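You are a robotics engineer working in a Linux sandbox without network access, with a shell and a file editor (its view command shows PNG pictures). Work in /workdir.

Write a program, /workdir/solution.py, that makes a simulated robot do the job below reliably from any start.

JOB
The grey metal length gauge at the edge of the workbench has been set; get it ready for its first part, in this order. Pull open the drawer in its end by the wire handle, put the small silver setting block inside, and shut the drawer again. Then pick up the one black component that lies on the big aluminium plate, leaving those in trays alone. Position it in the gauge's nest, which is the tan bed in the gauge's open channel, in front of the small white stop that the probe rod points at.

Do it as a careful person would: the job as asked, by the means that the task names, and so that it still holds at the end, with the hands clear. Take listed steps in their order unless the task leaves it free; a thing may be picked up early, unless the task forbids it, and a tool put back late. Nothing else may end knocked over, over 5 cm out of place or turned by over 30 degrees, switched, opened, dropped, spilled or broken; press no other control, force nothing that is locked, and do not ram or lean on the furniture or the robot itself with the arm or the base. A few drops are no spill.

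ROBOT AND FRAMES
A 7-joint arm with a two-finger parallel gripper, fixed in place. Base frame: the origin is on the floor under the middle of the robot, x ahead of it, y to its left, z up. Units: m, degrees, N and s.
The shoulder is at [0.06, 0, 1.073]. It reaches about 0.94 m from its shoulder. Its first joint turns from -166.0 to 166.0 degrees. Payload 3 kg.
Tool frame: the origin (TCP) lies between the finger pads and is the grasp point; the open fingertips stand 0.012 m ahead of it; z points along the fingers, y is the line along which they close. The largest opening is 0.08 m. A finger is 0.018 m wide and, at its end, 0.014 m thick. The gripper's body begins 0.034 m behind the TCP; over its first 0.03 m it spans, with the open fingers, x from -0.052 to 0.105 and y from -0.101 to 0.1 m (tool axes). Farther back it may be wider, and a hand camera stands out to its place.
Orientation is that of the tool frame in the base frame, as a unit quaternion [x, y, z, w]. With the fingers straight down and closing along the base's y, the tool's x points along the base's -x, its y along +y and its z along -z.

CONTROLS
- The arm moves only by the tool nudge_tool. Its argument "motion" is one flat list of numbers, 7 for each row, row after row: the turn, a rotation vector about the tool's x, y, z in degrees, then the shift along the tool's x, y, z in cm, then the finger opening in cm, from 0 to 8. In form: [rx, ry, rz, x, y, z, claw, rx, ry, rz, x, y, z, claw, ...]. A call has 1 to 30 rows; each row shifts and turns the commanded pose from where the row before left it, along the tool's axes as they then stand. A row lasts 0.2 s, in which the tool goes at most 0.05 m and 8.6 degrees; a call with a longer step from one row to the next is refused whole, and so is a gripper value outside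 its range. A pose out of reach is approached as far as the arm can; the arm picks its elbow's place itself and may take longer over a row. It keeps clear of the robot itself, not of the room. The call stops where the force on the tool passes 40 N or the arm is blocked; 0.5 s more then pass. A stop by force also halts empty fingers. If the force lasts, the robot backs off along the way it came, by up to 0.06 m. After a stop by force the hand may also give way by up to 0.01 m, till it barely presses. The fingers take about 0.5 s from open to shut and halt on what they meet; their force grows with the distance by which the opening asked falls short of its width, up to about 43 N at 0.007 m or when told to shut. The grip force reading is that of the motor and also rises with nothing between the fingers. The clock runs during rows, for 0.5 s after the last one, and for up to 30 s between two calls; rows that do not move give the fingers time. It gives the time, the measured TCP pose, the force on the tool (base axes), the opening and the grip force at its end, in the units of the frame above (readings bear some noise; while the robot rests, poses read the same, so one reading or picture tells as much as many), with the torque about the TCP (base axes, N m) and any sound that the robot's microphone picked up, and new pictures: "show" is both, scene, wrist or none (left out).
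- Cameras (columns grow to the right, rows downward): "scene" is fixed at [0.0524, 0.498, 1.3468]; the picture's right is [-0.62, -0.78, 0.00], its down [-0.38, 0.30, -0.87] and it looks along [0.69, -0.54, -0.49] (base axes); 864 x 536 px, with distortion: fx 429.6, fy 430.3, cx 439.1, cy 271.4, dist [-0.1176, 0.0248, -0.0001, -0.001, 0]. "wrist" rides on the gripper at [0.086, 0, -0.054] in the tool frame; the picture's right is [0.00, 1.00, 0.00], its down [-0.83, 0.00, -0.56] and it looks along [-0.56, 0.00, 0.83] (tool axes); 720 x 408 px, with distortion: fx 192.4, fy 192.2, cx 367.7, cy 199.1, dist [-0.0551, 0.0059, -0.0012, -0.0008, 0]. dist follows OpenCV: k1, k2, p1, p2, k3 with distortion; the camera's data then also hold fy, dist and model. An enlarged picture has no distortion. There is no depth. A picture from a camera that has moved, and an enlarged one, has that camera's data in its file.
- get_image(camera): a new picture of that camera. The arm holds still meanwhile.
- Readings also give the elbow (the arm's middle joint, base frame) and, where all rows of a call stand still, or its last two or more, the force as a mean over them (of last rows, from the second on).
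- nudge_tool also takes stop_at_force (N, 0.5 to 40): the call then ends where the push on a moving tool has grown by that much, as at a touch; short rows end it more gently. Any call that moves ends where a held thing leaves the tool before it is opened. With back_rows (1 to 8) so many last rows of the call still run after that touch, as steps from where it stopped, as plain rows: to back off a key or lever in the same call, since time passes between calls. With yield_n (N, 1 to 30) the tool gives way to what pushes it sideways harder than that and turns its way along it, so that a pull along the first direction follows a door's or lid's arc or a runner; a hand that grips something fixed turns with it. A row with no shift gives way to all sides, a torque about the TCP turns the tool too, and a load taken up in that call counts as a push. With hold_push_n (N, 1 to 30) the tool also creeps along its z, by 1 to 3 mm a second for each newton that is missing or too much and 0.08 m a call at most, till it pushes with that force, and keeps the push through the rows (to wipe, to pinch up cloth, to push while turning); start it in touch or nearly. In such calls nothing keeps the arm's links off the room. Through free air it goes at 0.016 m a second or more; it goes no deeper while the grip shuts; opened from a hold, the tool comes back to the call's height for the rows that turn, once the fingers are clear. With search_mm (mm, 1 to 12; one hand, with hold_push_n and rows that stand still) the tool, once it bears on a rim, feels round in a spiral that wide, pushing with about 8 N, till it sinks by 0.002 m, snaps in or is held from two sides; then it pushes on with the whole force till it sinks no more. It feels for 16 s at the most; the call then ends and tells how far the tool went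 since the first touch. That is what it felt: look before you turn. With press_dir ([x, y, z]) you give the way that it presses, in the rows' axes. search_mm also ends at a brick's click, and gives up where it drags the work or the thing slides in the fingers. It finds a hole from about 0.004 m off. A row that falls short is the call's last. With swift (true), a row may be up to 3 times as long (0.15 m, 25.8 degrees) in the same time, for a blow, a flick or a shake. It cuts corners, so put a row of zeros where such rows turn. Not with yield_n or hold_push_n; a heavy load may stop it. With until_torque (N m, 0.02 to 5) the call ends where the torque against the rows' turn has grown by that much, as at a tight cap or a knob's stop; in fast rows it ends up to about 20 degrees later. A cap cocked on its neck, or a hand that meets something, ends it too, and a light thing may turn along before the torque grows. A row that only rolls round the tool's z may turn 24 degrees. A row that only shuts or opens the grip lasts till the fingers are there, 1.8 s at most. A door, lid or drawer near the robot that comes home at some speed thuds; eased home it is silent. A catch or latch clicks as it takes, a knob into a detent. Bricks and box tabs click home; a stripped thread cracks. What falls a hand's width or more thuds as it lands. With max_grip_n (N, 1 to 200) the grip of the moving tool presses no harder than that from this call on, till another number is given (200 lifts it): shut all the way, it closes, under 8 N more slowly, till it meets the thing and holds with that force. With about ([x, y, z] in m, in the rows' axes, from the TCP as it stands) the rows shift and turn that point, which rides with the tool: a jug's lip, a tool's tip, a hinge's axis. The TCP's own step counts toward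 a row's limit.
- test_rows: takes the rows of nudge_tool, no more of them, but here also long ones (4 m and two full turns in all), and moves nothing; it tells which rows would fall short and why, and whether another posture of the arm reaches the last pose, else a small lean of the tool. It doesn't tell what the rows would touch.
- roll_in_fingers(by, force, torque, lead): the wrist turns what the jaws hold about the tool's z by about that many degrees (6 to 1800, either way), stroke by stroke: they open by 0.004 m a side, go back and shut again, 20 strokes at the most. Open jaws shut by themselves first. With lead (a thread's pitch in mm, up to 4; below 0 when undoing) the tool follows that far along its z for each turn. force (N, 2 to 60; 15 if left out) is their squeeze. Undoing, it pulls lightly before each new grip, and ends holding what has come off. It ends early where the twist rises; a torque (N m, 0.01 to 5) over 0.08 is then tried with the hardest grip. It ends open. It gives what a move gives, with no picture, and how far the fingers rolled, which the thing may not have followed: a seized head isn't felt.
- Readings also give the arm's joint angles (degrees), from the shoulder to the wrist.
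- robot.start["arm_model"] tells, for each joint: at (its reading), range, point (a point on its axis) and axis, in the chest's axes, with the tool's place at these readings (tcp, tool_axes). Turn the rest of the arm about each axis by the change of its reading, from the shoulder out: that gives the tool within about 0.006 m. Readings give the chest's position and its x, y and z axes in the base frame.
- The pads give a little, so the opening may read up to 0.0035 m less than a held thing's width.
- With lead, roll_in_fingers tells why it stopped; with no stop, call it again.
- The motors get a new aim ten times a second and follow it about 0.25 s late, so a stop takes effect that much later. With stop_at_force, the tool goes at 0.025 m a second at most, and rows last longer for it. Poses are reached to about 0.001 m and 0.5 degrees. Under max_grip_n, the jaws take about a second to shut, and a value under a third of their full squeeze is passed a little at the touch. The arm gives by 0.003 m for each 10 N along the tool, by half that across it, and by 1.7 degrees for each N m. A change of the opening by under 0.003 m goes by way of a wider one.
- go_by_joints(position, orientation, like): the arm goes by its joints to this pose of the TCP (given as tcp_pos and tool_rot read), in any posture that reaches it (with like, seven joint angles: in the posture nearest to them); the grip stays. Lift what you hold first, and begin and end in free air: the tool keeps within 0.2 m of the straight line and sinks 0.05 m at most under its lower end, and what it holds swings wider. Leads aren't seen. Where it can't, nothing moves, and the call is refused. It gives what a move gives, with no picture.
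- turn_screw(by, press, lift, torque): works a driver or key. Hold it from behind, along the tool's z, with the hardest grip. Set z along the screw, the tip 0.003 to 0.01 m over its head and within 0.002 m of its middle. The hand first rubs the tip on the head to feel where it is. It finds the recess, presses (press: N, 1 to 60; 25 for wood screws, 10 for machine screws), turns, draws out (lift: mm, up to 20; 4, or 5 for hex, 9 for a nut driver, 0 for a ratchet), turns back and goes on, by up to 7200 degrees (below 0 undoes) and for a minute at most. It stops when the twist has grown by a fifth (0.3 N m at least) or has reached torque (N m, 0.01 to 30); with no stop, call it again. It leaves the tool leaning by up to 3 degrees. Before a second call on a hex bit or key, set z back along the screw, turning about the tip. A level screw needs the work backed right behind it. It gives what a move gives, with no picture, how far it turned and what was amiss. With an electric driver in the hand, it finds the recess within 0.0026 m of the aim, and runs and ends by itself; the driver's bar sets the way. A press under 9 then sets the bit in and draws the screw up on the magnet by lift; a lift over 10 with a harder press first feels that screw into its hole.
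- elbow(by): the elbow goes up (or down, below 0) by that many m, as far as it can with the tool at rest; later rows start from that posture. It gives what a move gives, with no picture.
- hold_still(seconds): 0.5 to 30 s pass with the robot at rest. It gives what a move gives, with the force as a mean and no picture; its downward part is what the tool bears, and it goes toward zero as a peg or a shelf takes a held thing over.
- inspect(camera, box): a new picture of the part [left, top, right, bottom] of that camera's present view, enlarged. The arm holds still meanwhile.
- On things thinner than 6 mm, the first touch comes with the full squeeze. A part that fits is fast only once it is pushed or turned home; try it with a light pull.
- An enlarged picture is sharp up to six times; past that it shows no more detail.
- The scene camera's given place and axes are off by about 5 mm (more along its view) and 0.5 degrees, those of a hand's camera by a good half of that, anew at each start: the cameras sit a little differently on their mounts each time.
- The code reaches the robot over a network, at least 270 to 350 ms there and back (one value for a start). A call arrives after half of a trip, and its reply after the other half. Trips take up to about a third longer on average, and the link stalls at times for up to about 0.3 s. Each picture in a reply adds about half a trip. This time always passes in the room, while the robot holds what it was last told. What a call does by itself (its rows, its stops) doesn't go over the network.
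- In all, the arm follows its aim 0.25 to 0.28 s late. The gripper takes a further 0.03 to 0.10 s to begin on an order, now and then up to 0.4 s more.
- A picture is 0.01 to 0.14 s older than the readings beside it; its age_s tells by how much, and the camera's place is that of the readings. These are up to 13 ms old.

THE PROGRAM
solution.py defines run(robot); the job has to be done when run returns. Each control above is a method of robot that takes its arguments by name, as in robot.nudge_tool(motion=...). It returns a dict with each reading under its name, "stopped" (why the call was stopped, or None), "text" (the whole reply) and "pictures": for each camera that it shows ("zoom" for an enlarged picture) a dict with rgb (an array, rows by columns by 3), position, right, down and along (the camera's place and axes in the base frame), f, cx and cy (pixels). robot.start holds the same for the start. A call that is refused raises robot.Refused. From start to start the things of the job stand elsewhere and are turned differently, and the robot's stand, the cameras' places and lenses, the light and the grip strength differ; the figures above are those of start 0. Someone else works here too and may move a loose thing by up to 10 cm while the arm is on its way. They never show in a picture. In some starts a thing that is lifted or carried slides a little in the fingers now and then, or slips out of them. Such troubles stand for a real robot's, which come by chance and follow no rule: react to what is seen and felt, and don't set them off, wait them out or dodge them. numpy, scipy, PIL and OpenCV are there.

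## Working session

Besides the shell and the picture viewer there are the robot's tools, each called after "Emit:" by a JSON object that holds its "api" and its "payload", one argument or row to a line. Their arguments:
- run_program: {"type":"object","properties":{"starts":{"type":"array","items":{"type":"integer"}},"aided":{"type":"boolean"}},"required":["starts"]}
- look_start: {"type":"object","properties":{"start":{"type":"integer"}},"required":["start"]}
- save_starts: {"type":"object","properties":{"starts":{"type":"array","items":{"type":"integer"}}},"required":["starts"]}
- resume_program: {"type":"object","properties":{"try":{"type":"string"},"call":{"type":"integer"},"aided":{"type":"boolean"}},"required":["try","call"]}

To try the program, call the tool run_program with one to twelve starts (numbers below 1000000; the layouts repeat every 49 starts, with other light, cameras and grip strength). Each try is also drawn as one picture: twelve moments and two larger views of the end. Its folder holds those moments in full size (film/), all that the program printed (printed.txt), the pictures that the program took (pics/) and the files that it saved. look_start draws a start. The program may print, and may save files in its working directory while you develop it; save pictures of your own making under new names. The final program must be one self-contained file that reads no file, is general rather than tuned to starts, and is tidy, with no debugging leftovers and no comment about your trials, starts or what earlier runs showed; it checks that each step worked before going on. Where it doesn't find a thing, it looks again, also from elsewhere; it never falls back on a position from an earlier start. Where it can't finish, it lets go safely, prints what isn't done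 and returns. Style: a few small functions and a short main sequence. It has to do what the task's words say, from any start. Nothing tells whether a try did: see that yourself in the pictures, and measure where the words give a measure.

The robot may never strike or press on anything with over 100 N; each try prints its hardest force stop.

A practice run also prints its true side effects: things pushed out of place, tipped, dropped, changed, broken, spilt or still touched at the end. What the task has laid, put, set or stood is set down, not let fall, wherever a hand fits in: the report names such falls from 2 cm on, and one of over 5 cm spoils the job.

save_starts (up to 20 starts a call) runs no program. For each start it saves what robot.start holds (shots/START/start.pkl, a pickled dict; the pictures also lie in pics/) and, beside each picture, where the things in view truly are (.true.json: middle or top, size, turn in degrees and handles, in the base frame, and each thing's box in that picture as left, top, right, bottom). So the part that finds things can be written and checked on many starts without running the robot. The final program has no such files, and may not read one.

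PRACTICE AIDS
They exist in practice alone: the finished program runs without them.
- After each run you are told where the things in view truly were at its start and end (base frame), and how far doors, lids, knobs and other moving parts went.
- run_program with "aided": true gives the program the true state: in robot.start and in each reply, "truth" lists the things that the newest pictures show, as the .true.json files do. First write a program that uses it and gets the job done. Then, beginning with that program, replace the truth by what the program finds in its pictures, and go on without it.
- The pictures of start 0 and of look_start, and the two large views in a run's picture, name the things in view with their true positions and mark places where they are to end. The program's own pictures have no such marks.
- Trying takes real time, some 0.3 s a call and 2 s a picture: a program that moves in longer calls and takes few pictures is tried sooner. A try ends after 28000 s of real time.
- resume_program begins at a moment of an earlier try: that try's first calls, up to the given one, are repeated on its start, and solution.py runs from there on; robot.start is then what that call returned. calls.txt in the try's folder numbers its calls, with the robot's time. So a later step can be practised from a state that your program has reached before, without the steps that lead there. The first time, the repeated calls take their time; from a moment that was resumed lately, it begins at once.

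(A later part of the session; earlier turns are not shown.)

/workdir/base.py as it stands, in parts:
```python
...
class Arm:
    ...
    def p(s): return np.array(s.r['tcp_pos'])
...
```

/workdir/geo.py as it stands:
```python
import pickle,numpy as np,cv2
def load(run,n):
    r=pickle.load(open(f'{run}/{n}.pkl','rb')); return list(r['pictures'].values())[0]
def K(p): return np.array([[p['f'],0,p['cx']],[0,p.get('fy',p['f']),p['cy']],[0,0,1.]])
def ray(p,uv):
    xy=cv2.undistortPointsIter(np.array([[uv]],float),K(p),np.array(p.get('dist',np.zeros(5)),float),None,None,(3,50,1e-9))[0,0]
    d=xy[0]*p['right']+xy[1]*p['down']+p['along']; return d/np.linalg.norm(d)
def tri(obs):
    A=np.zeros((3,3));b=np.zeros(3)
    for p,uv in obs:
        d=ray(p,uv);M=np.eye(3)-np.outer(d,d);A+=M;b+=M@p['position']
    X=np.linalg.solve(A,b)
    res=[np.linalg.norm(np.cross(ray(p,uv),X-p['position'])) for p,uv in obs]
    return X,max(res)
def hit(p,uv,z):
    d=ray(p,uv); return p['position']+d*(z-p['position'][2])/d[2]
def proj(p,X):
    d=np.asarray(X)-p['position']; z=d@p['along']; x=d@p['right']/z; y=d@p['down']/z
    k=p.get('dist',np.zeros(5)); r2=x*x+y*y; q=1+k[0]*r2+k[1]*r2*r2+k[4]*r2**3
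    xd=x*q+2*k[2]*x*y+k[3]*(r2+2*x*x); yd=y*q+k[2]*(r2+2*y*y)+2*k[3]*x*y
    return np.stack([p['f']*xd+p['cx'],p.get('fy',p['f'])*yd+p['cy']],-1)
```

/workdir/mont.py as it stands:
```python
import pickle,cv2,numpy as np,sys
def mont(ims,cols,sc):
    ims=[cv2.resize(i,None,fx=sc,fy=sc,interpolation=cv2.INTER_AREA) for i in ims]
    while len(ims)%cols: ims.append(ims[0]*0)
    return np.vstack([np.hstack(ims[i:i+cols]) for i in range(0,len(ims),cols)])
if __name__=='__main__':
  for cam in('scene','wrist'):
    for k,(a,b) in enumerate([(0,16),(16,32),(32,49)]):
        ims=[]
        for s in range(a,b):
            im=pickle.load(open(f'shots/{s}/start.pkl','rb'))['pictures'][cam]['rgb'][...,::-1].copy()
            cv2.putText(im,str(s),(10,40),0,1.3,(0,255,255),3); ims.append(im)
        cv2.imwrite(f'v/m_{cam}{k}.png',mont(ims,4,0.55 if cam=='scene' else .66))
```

```bash
cd /workdir; cat runs/007*/printed.txt | cut -c1-1200
```

```text
move [ 1.2 -0.2 -0.2] [-0.11  0.11  0.  ] 1.7 None [17.7, 11.8, -52.0, 114.9, 10.9, 58.4, -39.5] [-0.2, -0.1, -0.3]
hold [ 1.2 -0.1 -0.1] [0. 0. 0.] 3.0 None [17.8, 11.7, -52.0, 114.9, 10.8, 58.3, -39.4] [0.3, 0.0, 0.2]
hold [ 1.2 -0.1 -0.1] [0. 0. 0.] 5.4 None [17.8, 11.7, -52.0, 114.9, 10.8, 58.3, -39.4] [-0.1, -0.3, -0.4]
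zero [ 1.2 -0.1 -0.1] [0. 0. 0.] 6.4 None [17.8, 11.7, -52.0, 114.9, 10.8, 58.3, -39.4] [0.5, -0.2, -0.6]
move [ 1.3  0.2 -1.6] [-0.08 -0.08  0.16] 9.7 None [30.1, 10.7, -65.8, 127.1, 12.9, 49.1, 46.2] [0.7, -0.4, -0.2]
hold [ 1.5  0.3 -1.4] [-0.08 -0.08 -0.16] 11.1 None [30.0, 10.7, -65.7, 127.1, 12.9, 49.1, 46.0] [0.1, 0.2, 0.1]
hold [ 1.5  0.3 -1.4] [-0.08 -0.08 -0.16] 13.5 None [30.0, 10.7, -65.7, 127.1, 12.9, 49.1, 46.0] [0.1, 0.3, 0.0]
zero [ 1.5  0.3 -1.4] [-0.08 -0.08 -0.16] 14.6 None [30.0, 10.7, -65.7, 127.1, 12.9, 49.1, 46.0] [0.9, 0.1, -0.1]
move [ 1.3  0.3 -1.6] [-0.08 -0.08 -0.16] 15.7 None [29.9, 10.8, -65.6, 127.1, 13.1, 49.0, 45.9] [0.5, 0.3, 0.1]
hold [ 1.3  0.3 -1.5] [-0.08 -0.08 -0.16] 17.0 None [29.9, 10.8, -65.6, 127.1, 13.1, 49.0, 45.9] [0.0, -0.3, 0.8]
hold [ 1.3  0.3 -1.5] [-0.08 -0.08 -0.16] 19.3 None [29.9, 10.8, -65.6, 127.1, 13.1, 49.0, 45.9] [0.4, -0.2, 0.2]
zero [ 1.3  0.3 -1.5] [-0.08 -0.08 -0.16] 20.4 None [29.9, 10.8, -65.6, 127.1, 13.1, 49.0, 45.9] [0.0, 0.3, -0.2]
move [ 0.8  0.3 -1. ] [-0.08 -0.08 -0.16] 21.5 None [29.9, 10.8, -65.6, 127.2, 13.0, 48.9, 45.9] [1.1, 0.4, 0.7]
hold [ 0.8  0.3 -1.1] [-0.08 -0.08 -0.16] 22.8 None [29.9, 10.8, -65.6, 127.2, 13.0, 48.9, 45.9] [0.5, 0.5, 0.5]
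hold [ 0.8  0.3 -1.1] [-0.08 -0.08 -0.16] 25.2 None [29.9, 10.8, -65.6, 127.2, 13.0, 48.9, 45.9] [0.2, -1.0, -0.1]
zero [ 0.8  0.3 -1.1] [-0.08 -0.08 -0.16] 26.3 None [29.9, 10.8, -65.6, 127.2, 13.0, 48.9, 45.9] [-0.6, -0.2, 0.0]
move [ 0.8  0.2 -1.1] [-0.08 -0.08 -0.16] 27.4 None [29.8, 11.0, -65.4, 127.3, 13.3, 48.8, 45.7] [0.3, 0.2, 0.1]
hold [ 0.8  0.2 -1.1] [-0.08 -0.08 -0.16] 28.7 None [29.8, 11.0, -65.5, 127.3, 13.2, 48.8, 45.7] [-0.4, -0.5, 1.1]
hold [ 0.8  0.2 -1.1] [-0.08 -0.08 -0.16] 31.1 None [29.8, 11.0, -65.5, 127.3, 13.2, 48.8, 45.7] [0.1, 0.3, 0.0]
zero [ 0.8  0.2 -1.1] [-0.08 -0.08 -0.16] 32.1 None [29.8, 11.0, -65.5, 127.3, 13.2, 48.8, 45.7] [0.0, -0.2, 0.2]
move [-0.2  0.2 -1.1] [-0.08 -0.08 -0.16] 33.1 None [29.8, 11.0, -65.5, 127.3, 13.2, 48.8, 45.7] [-0.1, 0.0, -0.4]
hold [-0.2  0.2 -1.1] [-0.08 -0.08 -0.16] 34.5 None [29.8, 11.0, -65.5, 127.3, 13.2, 48.8, 45.7] [-0.3, 0.3, 0.1]
hold [-0.2  0.2 -1.1] [-0.08 -0.08 -0.16] 36.9 None [29.8, 11.0, -65.5, 127.3, 13.2, 48.8, 45.7] [-0.7, -0.9, 0.8]
zero [-0.2  0.2 -1.1] [-0.08 -0.08 -0.16] 38.0 None [29.8, 11.0, -65.5, 127.3, 13.2, 48.8, 45.7] [0.2, 0.1, -0.7]
move [ 0.6  0.4 -0.9] [-0.08 -0.08 -0.16] 39.0 None [29.5, 11.3, -65.2, 127.0, 13.6, 48.9, 45.6] [0.1, 0.6, -0.3]
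hold [ 0.6  0.3 -0.9] [-0.08 -0.08 -0.16] 40.4 None [29.5, 11.3, -65.2, 127.0, 13.6, 48.9, 45.6] [0.6, 0.2, -0.2]
hold [ 0.6  0.3 -0.9] [-0.08 -0.08 -0.16] 42.7 None [29.5, 11.3, -65.2, 127.0, 13.6, 48.9, 45.6] [1.1, 0.6, -0.3]
zero [ 0.6  0.3 -0.9] [-0.08 -0.08 -0.16] 43.8 None [29.5, 11.3, -65.2, 127.0, 13.6, 48.9, 45.6] [0.9, 0.1, 0.6]
move [0.2 0.8 0. ] [-0.08 -0.08 -0.16] 45.2 None [23.8, 17.8, -58.9, 128.5, 22.0, 44.1, 39.9] [0.4, -0.1, 1.3]
hold [0.3 0.8 0.2] [-0.08 -0.08 -0.16] 46.6 None [23.8, 17.8, -58.9, 128.5, 22.0, 44.1, 39.9] [-0.3, -0.9, -0.5]
hold [0.3 0.8 0.2] [-0.08 -0.08 -0.16] 48.9 None [23.8, 17.8, -58.9, 128.5, 22.0, 44.1, 39.9] [-0.8, 0.2, 0.4]
zero [0.3 0.8 0.2] [-0.08 -0.08 -0.16] 50.0 None [23.8, 17.8, -58.9, 128.5, 22.0, 44.1, 39.9] [0.2, -0.7, 1.0]
move [ 0.1 -0.6 -0.1] [ 0.   -0.16 -0.16] 51.2 None [20.4, 25.6, -54.7, 119.4, 27.9, 48.7, 39.1] [-0.1, -0.1, -0.1]
hold [ 0.3 -0.3 -0.2] [-0.08 -0.08 -0.16] 52.6 None [20.4, 25.5, -54.6, 119.5, 27.9, 48.5, 39.1] [-0.3, -0.2, 0.2]
hold [ 0.3 -0.3 -0.2] [-0.08 -0.08 -0.16] 54.9 None [20.4, 25.5, -54.6, 119.5, 27.9, 48.5, 39.1] [-0.3, -0.7, 0.5]
zero [ 0.3 -0.3 -0.2] [-0.08 -0.08 -0.16] 56.0 None [20.4, 25.5, -54.6, 119.5, 27.9, 48.5, 39.1] [-0.8, -0.4, -0.8]
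move [ 0.8  0.4 -0.2] [ 0.11  0.   -0.11] 59.2 None [12.3, 6.3, -47.5, 127.3, 6.1, 48.5, -39.1] [0.6, -0.2, -0.7]
hold [ 0.6  0.2 -0.3] [0.11 0.   0.11] 60.6 None [12.4, 6.3, -47.5, 127.3, 6.1, 48.6, -38.9] [0.2, 0.3, 0.8]
hold [ 0.6  0.1 -0.3] [0.11 0.   0.11] 62.9 None [12.4, 6.3, -47.5, 127.3, 6.1, 48.6, -38.9] [-1.3, -0.3, -0.7]
zero [ 0.6  0.2 -0.3] [0.11 0.   0.11] 64.0 None [12.4, 6.3, -47.5, 127.3, 6.1, 48.6, -38.9] [-0.9, -0.5, 0.3]
move [ 0.5  0.3 -0.6] [ 0.14  0.21 -0.26] 66.5 None [6.9, 5.7, -41.9, 127.4, 4.9, 48.4, -98.4] [0.8, -0.6, 0.2]
hold [ 0.5  0.3 -0.7] [-0.02  0.26 -0.  ] 67.8 None [6.9, 5.7, -41.9, 127.4, 4.9, 48.4, -98.1] [0.2, -0.1, -0.6]
hold [ 0.5  0.3 -0.7] [-0.02  0.26 -0.  ] 70.2 None [6.9, 5.7, -41.9, 127.4, 4.9, 48.4, -98.1] [-0.3, -0.2, -0.2]
zero [ 0.5  0.3 -0.7] [-0.02  0.26 -0.  ] 71.3 None [6.9, 5.7, -41.9, 127.4, 4.9, 48.4, -98.1] [0.6, 0.4, -0.1]
{'stopped': None, 'text': 'would fall short: row 2 (row 2: the arm is stretched; short by 0.26 m and 0.0 degrees; no clear posture reaches the last pose from here)', 'would fall short': 'row 2 (row 2: the arm is stretched; short by 0.26 m and 0.0 degrees; no clear posture reaches the last pose from here)', 'truth': [{'name': 'gauge drawer', 'centre': [0.454, -0.281, 0.79], 'handles': [[0.35, -0.293, 0.815]], 'moves': 'slides', 'axis': [-1.0, 0.0, 0.0], 'now': 0.0, 'shut_open': [0.0, 0.15]}, {'name': 'setting block', 'centre': [0.501, -0.271, 0.837], 'size': [0.026, 0.02, 0.009], 'yaw': 120.0, 'tilt': 0, 'foot_top_z': [0.833, 0.842]}, {'name': 'gauge drawer tray', 'top': [0.44, -0.281, 0.778], 'size': [0.11, 0.128], 'yaw': 0.0}, {'name': 'finished component', 'centre': [0.73, -0.534, 0.868], 'size': [0.024, 0.026, 0.006], 'yaw': 154.0, 'tilt': 0, 'foot_top_z': [0.865, 0.871]}, {'name': 'gauge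 nest', 'top': [0.65, -0.305, 0.832], 'size': [0.048, 0.029], 'yaw': 0.0}, {'name': 'steel rod', 'centre': [0.571, -0.286, 0.836], 'size': [0.006, 0.145, 0.006], 'yaw': 0.0, 'tilt': 0, 'foot_top_z': [0.833, 0.839]}, {'name': 'finished component', 'centre': [0.485, -0.396, 0.824], 'size': [0.024,
{'stopped': None, 'text': 'every row is in reach', 'every row is in reach': '', 'truth': [{'name': 'gauge drawer', 'centre': [0.454, -0.281, 0.79], 'handles': [[0.35, -0.293, 0.815]], 'moves': 'slides', 'axis': [-1.0, 0.0, 0.0], 'now': 0.0, 'shut_open': [0.0, 0.15]}, {'name': 'setting block', 'centre': [0.501, -0.271, 0.837], 'size': [0.026, 0.02, 0.009], 'yaw': 120.0, 'tilt': 0, 'foot_top_z': [0.833, 0.842]}, {'name': 'gauge drawer tray', 'top': [0.44, -0.281, 0.778], 'size': [0.11, 0.128], 'yaw': 0.0}, {'name': 'finished component', 'centre': [0.73, -0.534, 0.868], 'size': [0.024, 0.026, 0.006], 'yaw': 154.0, 'tilt': 0, 'foot_top_z': [0.865, 0.871]}, {'name': 'gauge nest', 'top': [0.65, -0.305, 0.832], 'size': [0.048, 0.029], 'yaw': 0.0}, {'name': 'steel rod', 'centre': [0.571, -0.286, 0.836], 'size': [0.006, 0.145, 0.006], 'yaw': 0.0, 'tilt': 0, 'foot_top_z': [0.833, 0.839]}, {'name': 'finished component', 'centre': [0.485, -0.396, 0.824], 'size': [0.024, 0.026, 0.006], 'yaw': 0.0, 'tilt': 0, 'foot_top_z': [0.82, 0.827]}, {'name': 'finished component', 'centre': [0.485, -0.396, 0.807], 'size': [0.024, 0.026, 0.006], 'yaw': 0.0, 'tilt': 0, 'foot_top_z': [0.803, 0.81]}, {'name': '
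{'stopped': None, 'text': 'every row is in reach', 'every row is in reach': '', 'truth': [{'name': 'gauge drawer', 'centre': [0.454, -0.281, 0.79], 'handles': [[0.35, -0.293, 0.815]], 'moves': 'slides', 'axis': [-1.0, 0.0, 0.0], 'now': 0.0, 'shut_open': [0.0, 0.15]}, {'name': 'setting block', 'centre': [0.501, -0.271, 0.837], 'size': [0.026, 0.02, 0.009], 'yaw': 120.0, 'tilt': 0, 'foot_top_z': [0.833, 0.842]}, {'name': 'gauge drawer tray', 'top': [0.44, -0.281, 0.778], 'size': [0.11, 0.128], 'yaw': 0.0}, {'name': 'finished component', 'centre': [0.73, -0.534, 0.868], 'size': [0.024, 0.026, 0.006], 'yaw': 154.0, 'tilt': 0, 'foot_top_z': [0.865, 0.871]}, {'name': 'gauge nest', 'top': [0.65, -0.305, 0.832], 'size': [0.048, 0.029], 'yaw': 0.0}, {'name': 'steel rod', 'centre': [0.571, -0.286, 0.836], 'size': [0.006, 0.145, 0.006], 'yaw': 0.0, 'tilt': 0, 'foot_top_z': [0.833, 0.839]}, {'name': 'finished component', 'centre': [0.485, -0.396, 0.824], 'size': [0.024, 0.026, 0.006], 'yaw': 0.0, 'tilt': 0, 'foot_top_z': [0.82, 0.827]}, {'name': 'finished component', 'centre': [0.485, -0.396, 0.807], 'size': [0.024, 0.026, 0.006], 'yaw': 0.0, 'tilt': 0, 'foot_top_z': [0.803, 0.81]}, {'name': '
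{'stopped': None, 'text': 'would fall short: row 1 (row 1: joint 2, 7 at its end (1 is at the shoulder); short by 0.002 m and 8.0 degrees; another posture of the arm reaches the last pose)', 'would fall short': 'row 1 (row 1: joint 2, 7 at its end (1 is at the shoulder); short by 0.002 m and 8.0 degrees; another posture of the arm reaches the last pose)', 'truth': [{'name': 'gauge drawer', 'centre': [0.454, -0.281, 0.79], 'handles': [[0.35, -0.293, 0.815]], 'moves': 'slides', 'axis': [-1.0, 0.0, 0.0], 'now': 0.0, 'shut_open': [0.0, 0.15]}, {'name': 'setting block', 'centre': [0.501, -0.271, 0.837], 'size': [0.026, 0.02, 0.009], 'yaw': 120.0, 'tilt': 0, 'foot_top_z': [0.833, 0.842]}, {'name': 'gauge drawer tray', 'top': [0.44, -0.281, 0.778], 'size': [0.11, 0.128], 'yaw': 0.0}, {'name': 'finished component', 'centre': [0.73, -0.534, 0.868], 'size': [0.024, 0.026, 0.006], 'yaw': 154.0, 'tilt': 0, 'foot_top_z': [0.865, 0.871]}, {'name': 'gauge nest', 'top': [0.65, -0.305, 0.832], 'size': [0.048, 0.029], 'yaw': 0.0}, {'name': 'steel rod', 'centre': [0.571, -0.286, 0.836], 'size': [0.006, 0.145, 0.006], 'yaw': 0.0, 'tilt': 0, 'foot_top_z': [0.833, 0.839]}, {'name': 'finished component',
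{'stopped': None, 'text': 't: 74.2\ntcp_pos: [0.5005, -0.3047, 0.9813]\ntool_rot: [-0.5, 0.866, -0.001, -0.002]\ncontact_force: [-0.3, 0.1, 0.3]\nmean force: [0.22, 0.06, 0.17]\ntorque: [-0.01, 0.0, -0.05]\ngripper_width: 0.0801\nfinger_force: 0.1\njoint angles: [6.9, 5.7, -41.9, 127.4, 4.9, 48.4, -98.1]\nelbow: [0.1591, -0.0469, 1.3802]\nchest position: [-0.0001, 0.0, 1.0729]\nchest axes: [[1.0, 0.0, 0.0], [0.0, 1.0, 0.0], [0.0, 0.0, 1.0]]', 't': 74.2, 'tcp_pos': [0.5005, -0.3047, 0.9813], 'tool_rot': [-0.5, 0.866, -0.001, -0.002], 'contact_force': [-0.3, 0.1, 0.3], 'mean force': [0.22, 0.06, 0.17], 'torque': [-0.01, 0.0, -0.05], 'gripper_width': 0.0801, 'finger_force': 0.1, 'joint angles': [6.9, 5.7, -41.9, 127.4, 4.9, 48.4, -98.1], 'elbow': [0.1591, -0.0469, 1.3802], 'chest position': [-0.0001, 0.0, 1.0729], 'chest axes': [[1.0, 0.0, 0.0], [0.0, 1.0, 0.0], [0.0, 0.0, 1.0]], 'truth': [{'name': 'gauge drawer', 'centre': [0.454, -0.281, 0.79], 'handles': [[0.35, -0.293, 0.815]], 'moves': 'slides', 'axis': [-1.0, 0.0, 0.0], 'now': 0.0, 'shut_open': [0.0, 0.15]}, {'name': 'setting block', 'centre': [0.501, -0.271, 0.837], 'size': [0.026, 0.02, 0.009], 'yaw': 120.0, 'tilt': 0, 'foot_t
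```

```bash
cd /workdir; cat > truth.py <<'E'
import pickle,json,numpy as np
def truth(s):
    T={}
    for c in('scene','wrist'):
        for t in json.load(open(f'shots/{s}/pics/000_{c}.true.json'))['things']:
            k=t['name']
            if k=='finished component' and t['centre'][2]<0.85: continue
            T.setdefault(k,t)
    return T
E
python3 - <<'E'
from truth import *
S=np.array([.06,0])
w=lambda a,m=360:(a+m/2)%m-m/2
for s in range(49):
    T=truth(s); n=T['gauge nest']; c=T['finished component']; yaw=n['yaw']; ax=np.array(T['gauge drawer']['axis'][:2]); yaw=np.degrees(np.arctan2(-ax[1],-ax[0]))
    pol=lambda p:(np.linalg.norm(np.array(p[:2])-S),np.degrees(np.arctan2(p[1],p[0]-.06)))
    rn,an=pol(n['top']); rc,ac=pol(c['centre']); h=np.array(T['gauge drawer']['handles'][0][:2]); ro,ao=pol(h+.15*ax)
    G=np.array([-ax,[ax[1],-ax[0]]]); sh=G@(S-n['top'][:2]); ba=G@(-np.array(n['top'][:2]))
    d=pickle.load(open(f'shots/{s}/start.pkl','rb')); q=d['tool_rot']; ty=np.degrees(2*np.arctan2(-q[0],q[1]))
    print(f"{s:2d} yaw{yaw:4.0f} nest r{rn:.3f} az-yaw{w(an-yaw):4.0f} | cmp r{rc:.3f} cyaw-az{w(c['yaw']-ac,180):4.0f} | open r{ro:.3f} az-yaw{w(ao-yaw):4.0f} | shoulder {sh[0]:.2f} {sh[1]:.2f} | tool{w(ty):4.0f} cam",np.round(G@(d['pictures']['scene']['position'][:2]-n['top'][:2]),2),round(d['pictures']['scene']['position'][2],2))
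E
```

```text
 0 yaw  -0 nest r0.736 az-yaw -20 | cmp r0.840 cyaw-az -10 | open r0.342 az-yaw -45 | shoulder -0.69 0.26 | tool   0 cam [-0.7   0.75] 1.35
 1 yaw  45 nest r0.787 az-yaw -16 | cmp r0.889 cyaw-az -62 | open r0.366 az-yaw -33 | shoulder -0.76 0.21 | tool   0 cam [-0.31  0.68] 1.35
 2 yaw  45 nest r0.787 az-yaw -16 | cmp r0.853 cyaw-az  32 | open r0.366 az-yaw -33 | shoulder -0.76 0.21 | tool   0 cam [-0.41  0.57] 1.35
 3 yaw  -0 nest r0.716 az-yaw -34 | cmp r0.900 cyaw-az -41 | open r0.417 az-yaw -70 | shoulder -0.59 0.41 | tool   0 cam [-0.25 -0.09] 1.35
 4 yaw -45 nest r0.750 az-yaw -19 | cmp r0.825 cyaw-az  11 | open r0.349 az-yaw -42 | shoulder -0.71 0.25 | tool   0 cam [-0.14 -0.1 ] 1.51
 5 yaw  45 nest r0.787 az-yaw -16 | cmp r0.908 cyaw-az -17 | open r0.366 az-yaw -33 | shoulder -0.76 0.21 | tool   0 cam [-0.3   0.68] 1.51
 6 yaw  90 nest r0.727 az-yaw -16 | cmp r0.839 cyaw-az -75 | open r0.310 az-yaw -36 | shoulder -0.70 0.20 | tool   0 cam [-0.2  -0.14] 1.35
 7 yaw  90 nest r0.707 az-yaw -39 | cmp r0.863 cyaw-az  23 | open r0.445 az-yaw -77 | shoulder -0.55 0.45 | tool   0 cam [-0.05  0.1 ] 1.51
 8 yaw -45 nest r0.750 az-yaw -19 | cmp r0.799 cyaw-az -18 | open r0.349 az-yaw -42 | shoulder -0.71 0.25 | tool   0 cam [-1.06  0.82] 1.35
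 9 yaw -45 nest r0.750 az-yaw -19 | cmp r0.796 cyaw-az  42 | open r0.349 az-yaw -42 | shoulder -0.71 0.25 | tool   0 cam [-0.93  0.95] 1.35
10 yaw  -0 nest r0.768 az-yaw -15 | cmp r0.894 cyaw-az  59 | open r0.349 az-yaw -34 | shoulder -0.74 0.20 | tool   0 cam [-0.75  0.85] 1.51
11 yaw  90 nest r0.715 az-yaw -12 | cmp r0.732 cyaw-az  72 | open r0.284 az-yaw -28 | shoulder -0.70 0.14 | tool   0 cam [-0.05  0.15] 1.35
12 yaw -45 nest r0.788 az-yaw -26 | cmp r0.917 cyaw-az -18 | open r0.422 az-yaw -52 | shoulder -0.71 0.35 | tool   0 cam [-0.01  0.13] 1.51
13 yaw -45 nest r0.657 az-yaw -22 | cmp r0.841 cyaw-az  71 | open r0.283 az-yaw -56 | shoulder -0.61 0.25 | tool   0 cam [-0.02  0.13] 1.51
14 yaw  90 nest r0.764 az-yaw -11 | cmp r0.855 cyaw-az  -5 | open r0.328 az-yaw -24 | shoulder -0.75 0.14 | tool   0 cam [-0.25  0.15] 1.35
15 yaw  90 nest r0.760 az-yaw -23 | cmp r0.886 cyaw-az  12 | open r0.378 az-yaw -49 | shoulder -0.70 0.29 | tool   0 cam [-0.2   0.13] 1.35
16 yaw  90 nest r0.706 az-yaw  -8 | cmp r0.809 cyaw-az -57 | open r0.263 az-yaw -18 | shoulder -0.70 0.10 | tool   0 cam [-0.2  0.1] 1.51
17 yaw 135 nest r0.675 az-yaw -43 | cmp r0.861 cyaw-az  33 | open r0.452 az-yaw -85 | shoulder -0.49 0.46 | tool   0 cam [-0.13  0.12] 1.51
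18 yaw  45 nest r0.597 az-yaw -21 | cmp r0.811 cyaw-az  57 | open r0.227 az-yaw -62 | shoulder -0.56 0.21 | tool   0 cam [-0.09  0.45] 1.51
19 yaw  90 nest r0.775 az-yaw -15 | cmp r0.807 cyaw-az  58 | open r0.352 az-yaw -31 | shoulder -0.75 0.20 | tool   0 cam [-0.1   0.04] 1.51
20 yaw  -0 nest r0.720 az-yaw -17 | cmp r0.886 cyaw-az  62 | open r0.308 az-yaw -39 | shoulder -0.69 0.20 | tool   0 cam [-0.7  0.7] 1.35
21 yaw  -0 nest r0.821 az-yaw -26 | cmp r0.873 cyaw-az -82 | open r0.450 az-yaw -50 | shoulder -0.74 0.35 | tool   0 cam [-0.75  0.85] 1.51
22 yaw  -0 nest r0.720 az-yaw -17 | cmp r0.903 cyaw-az   4 | open r0.308 az-yaw -39 | shoulder -0.69 0.20 | tool   0 cam [-0.7   0.85] 1.51
23 yaw  90 nest r0.706 az-yaw  -8 | cmp r0.833 cyaw-az  39 | open r0.264 az-yaw -18 | shoulder -0.70 0.10 | tool   0 cam [-0.2  0.1] 1.35
24 yaw -45 nest r0.657 az-yaw -22 | cmp r0.805 cyaw-az   2 | open r0.283 az-yaw -56 | shoulder -0.61 0.25 | tool   0 cam [-0.04 -0.1 ] 1.51
25 yaw  45 nest r0.687 az-yaw -42 | cmp r0.863 cyaw-az  30 | open r0.453 az-yaw -83 | shoulder -0.51 0.46 | tool   0 cam [-0.87  0.12] 1.51
26 yaw  45 nest r0.572 az-yaw -27 | cmp r0.763 cyaw-az  77 | open r0.257 az-yaw -77 | shoulder -0.51 0.26 | tool   0 cam [-0.06  0.73] 1.51
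27 yaw  -0 nest r0.768 az-yaw -15 | cmp r0.856 cyaw-az -69 | open r0.349 az-yaw -34 | shoulder -0.74 0.20 | tool   0 cam [-0.58  0.7 ] 1.35
28 yaw  90 nest r0.706 az-yaw  -8 | cmp r0.839 cyaw-az -37 | open r0.263 az-yaw -18 | shoulder -0.70 0.10 | tool   0 cam [-0.05  0.1 ] 1.51
29 yaw -45 nest r0.788 az-yaw -26 | cmp r0.885 cyaw-az  39 | open r0.422 az-yaw -52 | shoulder -0.71 0.35 | tool   0 cam [-0.11  0.23] 1.51
30 yaw  45 nest r0.677 az-yaw -14 | cmp r0.841 cyaw-az -70 | open r0.256 az-yaw -36 | shoulder -0.66 0.16 | tool   0 cam [-0.09  0.51] 1.35
31 yaw -45 nest r0.749 az-yaw -19 | cmp r0.841 cyaw-az -43 | open r0.349 az-yaw -42 | shoulder -0.71 0.25 | tool   0 cam [-0.12  0.13] 1.51
32 yaw  90 nest r0.666 az-yaw -13 | cmp r0.866 cyaw-az -34 | open r0.240 az-yaw -34 | shoulder -0.65 0.14 | tool   0 cam [-0.15  0.15] 1.35
33 yaw  -0 nest r0.664 az-yaw -27 | cmp r0.857 cyaw-az  13 | open r0.325 az-yaw -64 | shoulder -0.59 0.30 | tool   0 cam [-0.25 -0.19] 1.51
34 yaw  45 nest r0.691 az-yaw -18 | cmp r0.810 cyaw-az -77 | open r0.289 az-yaw -44 | shoulder -0.66 0.21 | tool   0 cam [-0.19  0.45] 1.51
35 yaw  90 nest r0.666 az-yaw -13 | cmp r0.722 cyaw-az  17 | open r0.240 az-yaw -34 | shoulder -0.65 0.14 | tool   0 cam [-0.15  0.15] 1.51
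36 yaw  45 nest r0.787 az-yaw -16 | cmp r0.848 cyaw-az -64 | open r0.366 az-yaw -33 | shoulder -0.76 0.21 | tool   0 cam [-0.41  0.57] 1.35
37 yaw  90 nest r0.715 az-yaw -12 | cmp r0.872 cyaw-az -73 | open r0.284 az-yaw -28 | shoulder -0.70 0.14 | tool   0 cam [-0.05  0.15] 1.51
38 yaw  90 nest r0.727 az-yaw -16 | cmp r0.849 cyaw-az  62 | open r0.310 az-yaw -36 | shoulder -0.70 0.20 | tool   0 cam [-0.2  0.2] 1.51
39 yaw  90 nest r0.727 az-yaw -16 | cmp r0.888 cyaw-az -77 | open r0.310 az-yaw -36 | shoulder -0.70 0.20 | tool   0 cam [-0.2   0.03] 1.51
40 yaw  90 nest r0.631 az-yaw -18 | cmp r0.846 cyaw-az -88 | open r0.237 az-yaw -50 | shoulder -0.60 0.20 | tool   0 cam [-0.1  -0.15] 1.51
41 yaw  45 nest r0.820 az-yaw -22 | cmp r0.890 cyaw-az  86 | open r0.430 az-yaw -44 | shoulder -0.76 0.31 | tool   0 cam [-0.06  0.53] 1.35
42 yaw  90 nest r0.789 az-yaw -18 | cmp r0.864 cyaw-az  32 | open r0.381 az-yaw -38 | shoulder -0.75 0.24 | tool   0 cam [-0.1  -0.09] 1.35
43 yaw  90 nest r0.718 az-yaw -33 | cmp r0.834 cyaw-az  49 | open r0.412 az-yaw -68 | shoulder -0.60 0.40 | tool   0 cam [-0.1   0.05] 1.51
44 yaw 135 nest r0.436 az-yaw -71 | cmp r0.631 cyaw-az  -4 | open r0.505 az-yaw-128 | shoulder -0.14 0.41 | tool   0 cam [-0.74  0.52] 1.51
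45 yaw  -0 nest r0.720 az-yaw -17 | cmp r0.831 cyaw-az  66 | open r0.308 az-yaw -39 | shoulder -0.69 0.20 | tool   0 cam [-0.7  0.7] 1.35
46 yaw -45 nest r0.768 az-yaw -23 | cmp r0.808 cyaw-az  23 | open r0.384 az-yaw -48 | shoulder -0.71 0.30 | tool   0 cam [-0.26 -0.17] 1.51
47 yaw  45 nest r0.787 az-yaw -16 | cmp r0.861 cyaw-az  30 | open r0.366 az-yaw -33 | shoulder -0.76 0.21 | tool   0 cam [-0.29  0.45] 1.51
48 yaw  45 nest r0.726 az-yaw -13 | cmp r0.876 cyaw-az  27 | open r0.298 az-yaw -30 | shoulder -0.71 0.16 | tool   0 cam [-0.13  0.51] 1.35
```

```bash
cd /workdir; cat > base.py <<'E'
import pickle
import numpy as np, cv2
from scipy.spatial.transform import Rotation as Rot

def down(yaw, pitch=0.0, roll=0.0):
    """fingers down, tool -x along heading yaw (deg); pitch leans the fingers toward the heading, roll to the left of it"""
    return Rot.from_euler('z', yaw, degrees=True) * Rot.from_euler('y', -pitch, degrees=True) * Rot.from_euler('x', roll, degrees=True)* Rot.from_quat([0,1,0,0])

class Arm:
    def __init__(s, robot):
        s.robot=robot; s.r=robot.start; s.claw=s.r['gripper_width']; s.sync()
    @property
    def p(s): return np.array(s.r['tcp_pos'])
    @property
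    def R(s): return Rot.from_quat(s.r['tool_rot'])
    def sync(s): s.cp,s.cR=s.p,s.R
    def rows(s,p,R,claw,step=0.04,turn=8.0):
        p0,R0=s.cp,s.cR
        rv=(R0.inv()*R).as_rotvec(degrees=True)
        n=max(1,int(np.ceil(max(np.linalg.norm(p-p0)/step,np.linalg.norm(rv)/turn))))
        out=[]
        for i in range(n):
            Ri=R0*Rot.from_rotvec(rv*i/n,degrees=True)
            out.append([*(rv/n),*(Ri.inv().apply(p-p0)/n*100),claw*100])
        return out
    def go(s,p=None,R=None,claw=None,step=0.04,tag='go',**kw):
        if claw is not None: s.claw=claw
        p=s.cp if p is None else np.array(p,float); R=s.cR if R is None else R
        rows=s.rows(p,R,s.claw,step)
        for i in range(0,len(rows),30):
            s.r=s.robot.nudge_tool(motion=[float(x) for r in rows[i:i+30] for x in r],**kw)
            if s.r['stopped']: break
        err=s.p-p; ang=np.degrees((s.R.inv()*R).magnitude())
        s.cp,s.cR=p,R
        if s.r['stopped'] or np.linalg.norm(err)>.005 or ang>2: s.sync()
        print(tag,np.round(p,4),'err',np.round(err*1000,1),round(ang,1),'F',s.r['contact_force'],'w',s.r['gripper_width'],s.r['finger_force'],s.r['stopped'],np.round(s.r.get('joint angles')).astype(int), s.r.get('sound',''))
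        return s.r
    def save(s,r,name):
        pickle.dump(r,open(f'{name}.pkl','wb'))
    def zoom(s,X,size,name):
        c=dict(s.robot.start['pictures']['wrist']); R0=Rot.from_quat(s.robot.start['tool_rot']); D=s.R*R0.inv()
        c['position']=s.p+D.apply(c['position']-s.robot.start['tcp_pos'])
        for k in('right','down','along'): c[k]=D.apply(c[k])
        u=proj(c,X); h=size/np.linalg.norm(X-c['position'])*c['f']/2
        box=[max(0,u[0]-h*1.6),max(0,u[1]-h*.9),min(720,u[0]+h*1.6),min(408,u[1]+h*.9)]
        r=s.robot.inspect(camera='wrist',box=[int(b) for b in box]); r['pose']=(s.p,s.R.as_quat()); r['w']=s.r['gripper_width']; s.save(r,name); return r
    def shot(s,name):
        r=s.robot.get_image(camera='wrist'); r['pose']=(s.p,s.R.as_quat()); s.save(r,name); return r
def gauge_truth(truth):
    T={t['name']:t for t in (truth if isinstance(truth,list) else truth['things'])}
    n=T['gauge nest']; ax=T['gauge drawer']['axis']; return np.array(n['top']),np.degrees(np.arctan2(-ax[1],-ax[0]))
E
cat > ex4.py <<'E'
def run(robot):
    a=Arm(robot)
    N,yaw=gauge_truth(robot.start['truth'])
    G=Rot.from_euler('z',yaw,degrees=True)
    W=lambda x,y,z: N+G.apply([x,y,z])
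    k=0
    def view(x,y,z,dy,pit,targets):
        nonlocal k
        a.go(W(x,y,z),down(yaw+dy,pit)); a.r=robot.hold_still(seconds=.5)
        a.shot(f'e{k}')
        for i,(t,s) in enumerate(targets): a.zoom(W(*t),s,f'z{k}_{i}')
        k+=1
    nest=((0,0,0),.07); chan=((0.02,0.01,0.02),.17); cov=((-.17,.024,0),.2); hnd=((-.29,.012,-.015),.09)
    a.go(W(-.15,0.05,.25),down(yaw))
    view(-.15,0.02,.15,0,0,[cov,chan])
    view(-.05,0.0,.13,0,0,[nest,chan])
    view(-.26,0.012,.06,0,0,[hnd])
    view(-.21,0.012,.06,0,0,[hnd])
    view(-.30,0.012,.06,-90,0,[hnd])
    view(-.17,0.02,.17,-90,0,[cov,chan])
    view(0,0,.13,-90,0,[nest,chan])
    view(0,0.15,.13,-90,0,[nest,chan])
    a.go(W(-.1,0.05,.2),down(yaw))
    view(-.17,0.05,.17,90,0,[cov,chan])
    view(0,0.02,.13,90,0,[nest,chan])
    view(0,0.02,.13,150,-20,[nest,chan])
    view(-.15,0.02,.15,150,-10,[cov,chan])
E
cat base.py geo.py ex4.py > solution.py
```

```text
(no output)
```

Emit:
{"api": "run_program", "payload": {
  "starts": [26],
  "aided": true
}}

```text
start 26: the program ran to its end; ended at 62 s after 59 calls; force stops 0; side effects: none; picture: runs/008_start26/film.png
truly, at the start (base frame, m): gauge drawer middle [0.449, 0.051, 0.79], slid to 0.0 (shut 0.0, open 0.15); setting block middle [0.448, 0.044, 0.837], turned 103.0 degrees; gauge drawer tray top [0.439, 0.042, 0.778], turned 45.0 degrees; finished component middle [0.822, 0.03, 0.868], turned 79.0 degrees; gauge nest top [0.605, 0.173, 0.832], turned 45.0 degrees; steel rod middle [0.535, 0.131, 0.836], turned 45.0 degrees; thin air tube middle [0.528, 0.252, 0.821]; gauge probe middle [0.662, 0.231, 0.836], slid to -0.0 (shut 0.0, open 0.036); long nylon shim middle [0.736, 0.3, 0.902], turned 45.0 degrees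; finished component middle [0.552, -0.007, 0.824], turned 45.0 degrees; finished component middle [0.629, 0.009, 0.824], turned 45.0 degrees; finished component middle [0.575, 0.016, 0.807], turned 46.0 degrees; finished component middle [0.606, -0.015, 0.824], turned 44.0 degrees; finished component middle [0.552, -0.008, 0.807], turned 45.0 degrees; finished component middle [0.582, -0.038, 0.824], turned 46.0 degrees; finished component middle [0.652, 0.032, 0.807], turned 44.0 degrees
truly, at the end (base frame, m): gauge drawer middle [0.449, 0.051, 0.79], slid to 0.0 (shut 0.0, open 0.15); setting block middle [0.448, 0.044, 0.837], turned 103.0 degrees; finished component middle [0.822, 0.03, 0.868], turned 79.0 degrees; gauge nest top [0.605, 0.173, 0.832], turned 45.0 degrees; steel rod middle [0.535, 0.131, 0.836], turned 45.0 degrees; finished component middle [0.552, -0.007, 0.824], turned 45.0 degrees; finished component middle [0.552, -0.008, 0.807], turned 45.0 degrees; finished component middle [0.575, 0.016, 0.807], turned 46.0 degrees; finished component middle [0.582, -0.038, 0.824], turned 46.0 degrees; finished component middle [0.606, -0.015, 0.824], turned 44.0 degrees; finished component middle [0.559, -0.061, 0.824], turned 44.0 degrees; finished component middle [0.629, 0.009, 0.824], turned 45.0 degrees; thin air tube middle [0.528, 0.252, 0.821]; finished component middle [0.652, 0.032, 0.807], turned 44.0 degrees; finished component middle [0.613, -0.068, 0.824], turned 43.0 degrees; finished component middle [0.589, -0.092, 0.824], turned 46.0 degrees
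truly, parts that move: gauge drawer slides from 0 (shut) to 150 (open) mm: 0 at the start, 0 to 0 on the way, 0 at the end; gauge probe slides from 0 (shut) to 36 (open) mm: -0 at the start, -0 to -0 on the way, -0 at the end; reset button slides from 0 (shut) to 4 (open) mm: -0 at the start, -0 to -0 on the way, -0 at the end
go [0.4636 0.1023 1.082 ] err [-0.7  0.4  0.1] 0.1 F [0.7, 0.0, -0.6] w 0.08 0.2 None [ 21 -24  -6 141  -3  62 -28] 
go [0.4848 0.0811 0.982 ] err [ 1.5 -0.7 -0.2] 0.2 F [0.5, 0.2, 0.6] w 0.08 0.1 None [ 20 -12  -9 147  -2  46 -33] 
go [0.5696 0.1376 0.962 ] err [ 1.1  0.4 -1.5] 0.2 F [1.1, 0.0, -0.4] w 0.08 0.2 None [ 22   5  -7 130   1  45 -31] 
go [ 0.4127 -0.0024  0.892 ] err [-1.1  1.7  0.6] 0.3 F [-0.6, -0.9, -0.5] w 0.08 0.1 None [ 12 -13 -14 165  -6  28 -41] 
go [0.448 0.033 0.892] err [-0.6  0.1 -0.1] 0.2 F [-0.5, -0.4, 0.9] w 0.08 0.0 None [ 16  -7 -11 158  -3  29 -38] 
go [ 0.3844 -0.0306  0.892 ] err [ 0.5 -0.2 -0.5] 0.2 F [-0.5, 0.2, -0.2] w 0.08 0.1 None [ -3 -17  -3 169  -2  28  41] 
go [0.4706 0.0669 1.002 ] err [-0.9 -0.6  2.4] 0.3 F [-0.9, -1.0, -0.3] w 0.08 0.1 None [  6 -18   3 148   1  50  53] 
go [0.605 0.173 0.962] err [0.8 0.3 0.6] 0.3 F [-0.1, 0.0, 0.7] w 0.08 0.0 None [ 10  12   8 120  -2  48  64] 
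go [0.4989 0.2791 0.962 ] err [ 0.4 -0.2  0.3] 0.3 F [-0.2, 0.8, -0.8] w 0.08 0.1 None [ 18   4  14 131  -2  45  79] 
go [0.4989 0.1376 1.032 ] err [-0.  -0.4  0.4] 0.2 F [0.0, 0.2, 0.1] w 0.08 0.0 None [ 14 -12   3 139   1  54 -28] 
go [0.4494 0.0881 1.002 ] err [ 0.6 -0.5 -1.4] 0.1 F [0.5, 0.5, 0.0] w 0.08 0.1 None [  23  -21  -11  151   -5   49 -119] 
go [0.5909 0.1871 0.962 ] err [ 1.2 -1.9 -2.1] 0.2 F [0.0, -0.5, 0.0] w 0.08 0.0 None [  27   11   -8  122    2   47 -117] 
go [0.5909 0.1871 0.962 ] err [ 0.3 -0.6 -0.7] 0.1 F [0.6, -1.0, -0.8] w 0.08 0.0 None [  22    5   -2  138   -4   17 -172] 
go [0.4848 0.0811 0.982 ] err [-1.3 -0.6 -3.4] 0.5 F [0.0, -0.6, 0.0] w 0.08 0.0 None [  17  -16   -7  155   -2   31 -183]
```

```bash
cd /workdir; python3 - <<'E'
from geo import *
from mont import mont
run='runs/008_start26'
def M(names,out):
    ims=[]
    for n in names:
        im=load(run,n)['rgb'][...,::-1]; o=np.zeros((420,720,3),'u1'); h,w=im.shape[:2]; o[:min(h,420),:w]=im[:420]
        cv2.putText(o,n+' %dx%d'%(w,h),(5,415),0,.6,(0,255,0),1); ims.append(o)
    cv2.imwrite(out,mont(ims,2,1))
M(['z1_0','z6_0','z7_0','z9_0','z10_0','z2_0','z3_0','z4_0'],'v/a.png')
M(['z0_1','z1_1','z5_1','z6_1','z7_1','z8_1','z9_1','z10_1'],'v/b.png')
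E
```

```text
(no output)
```

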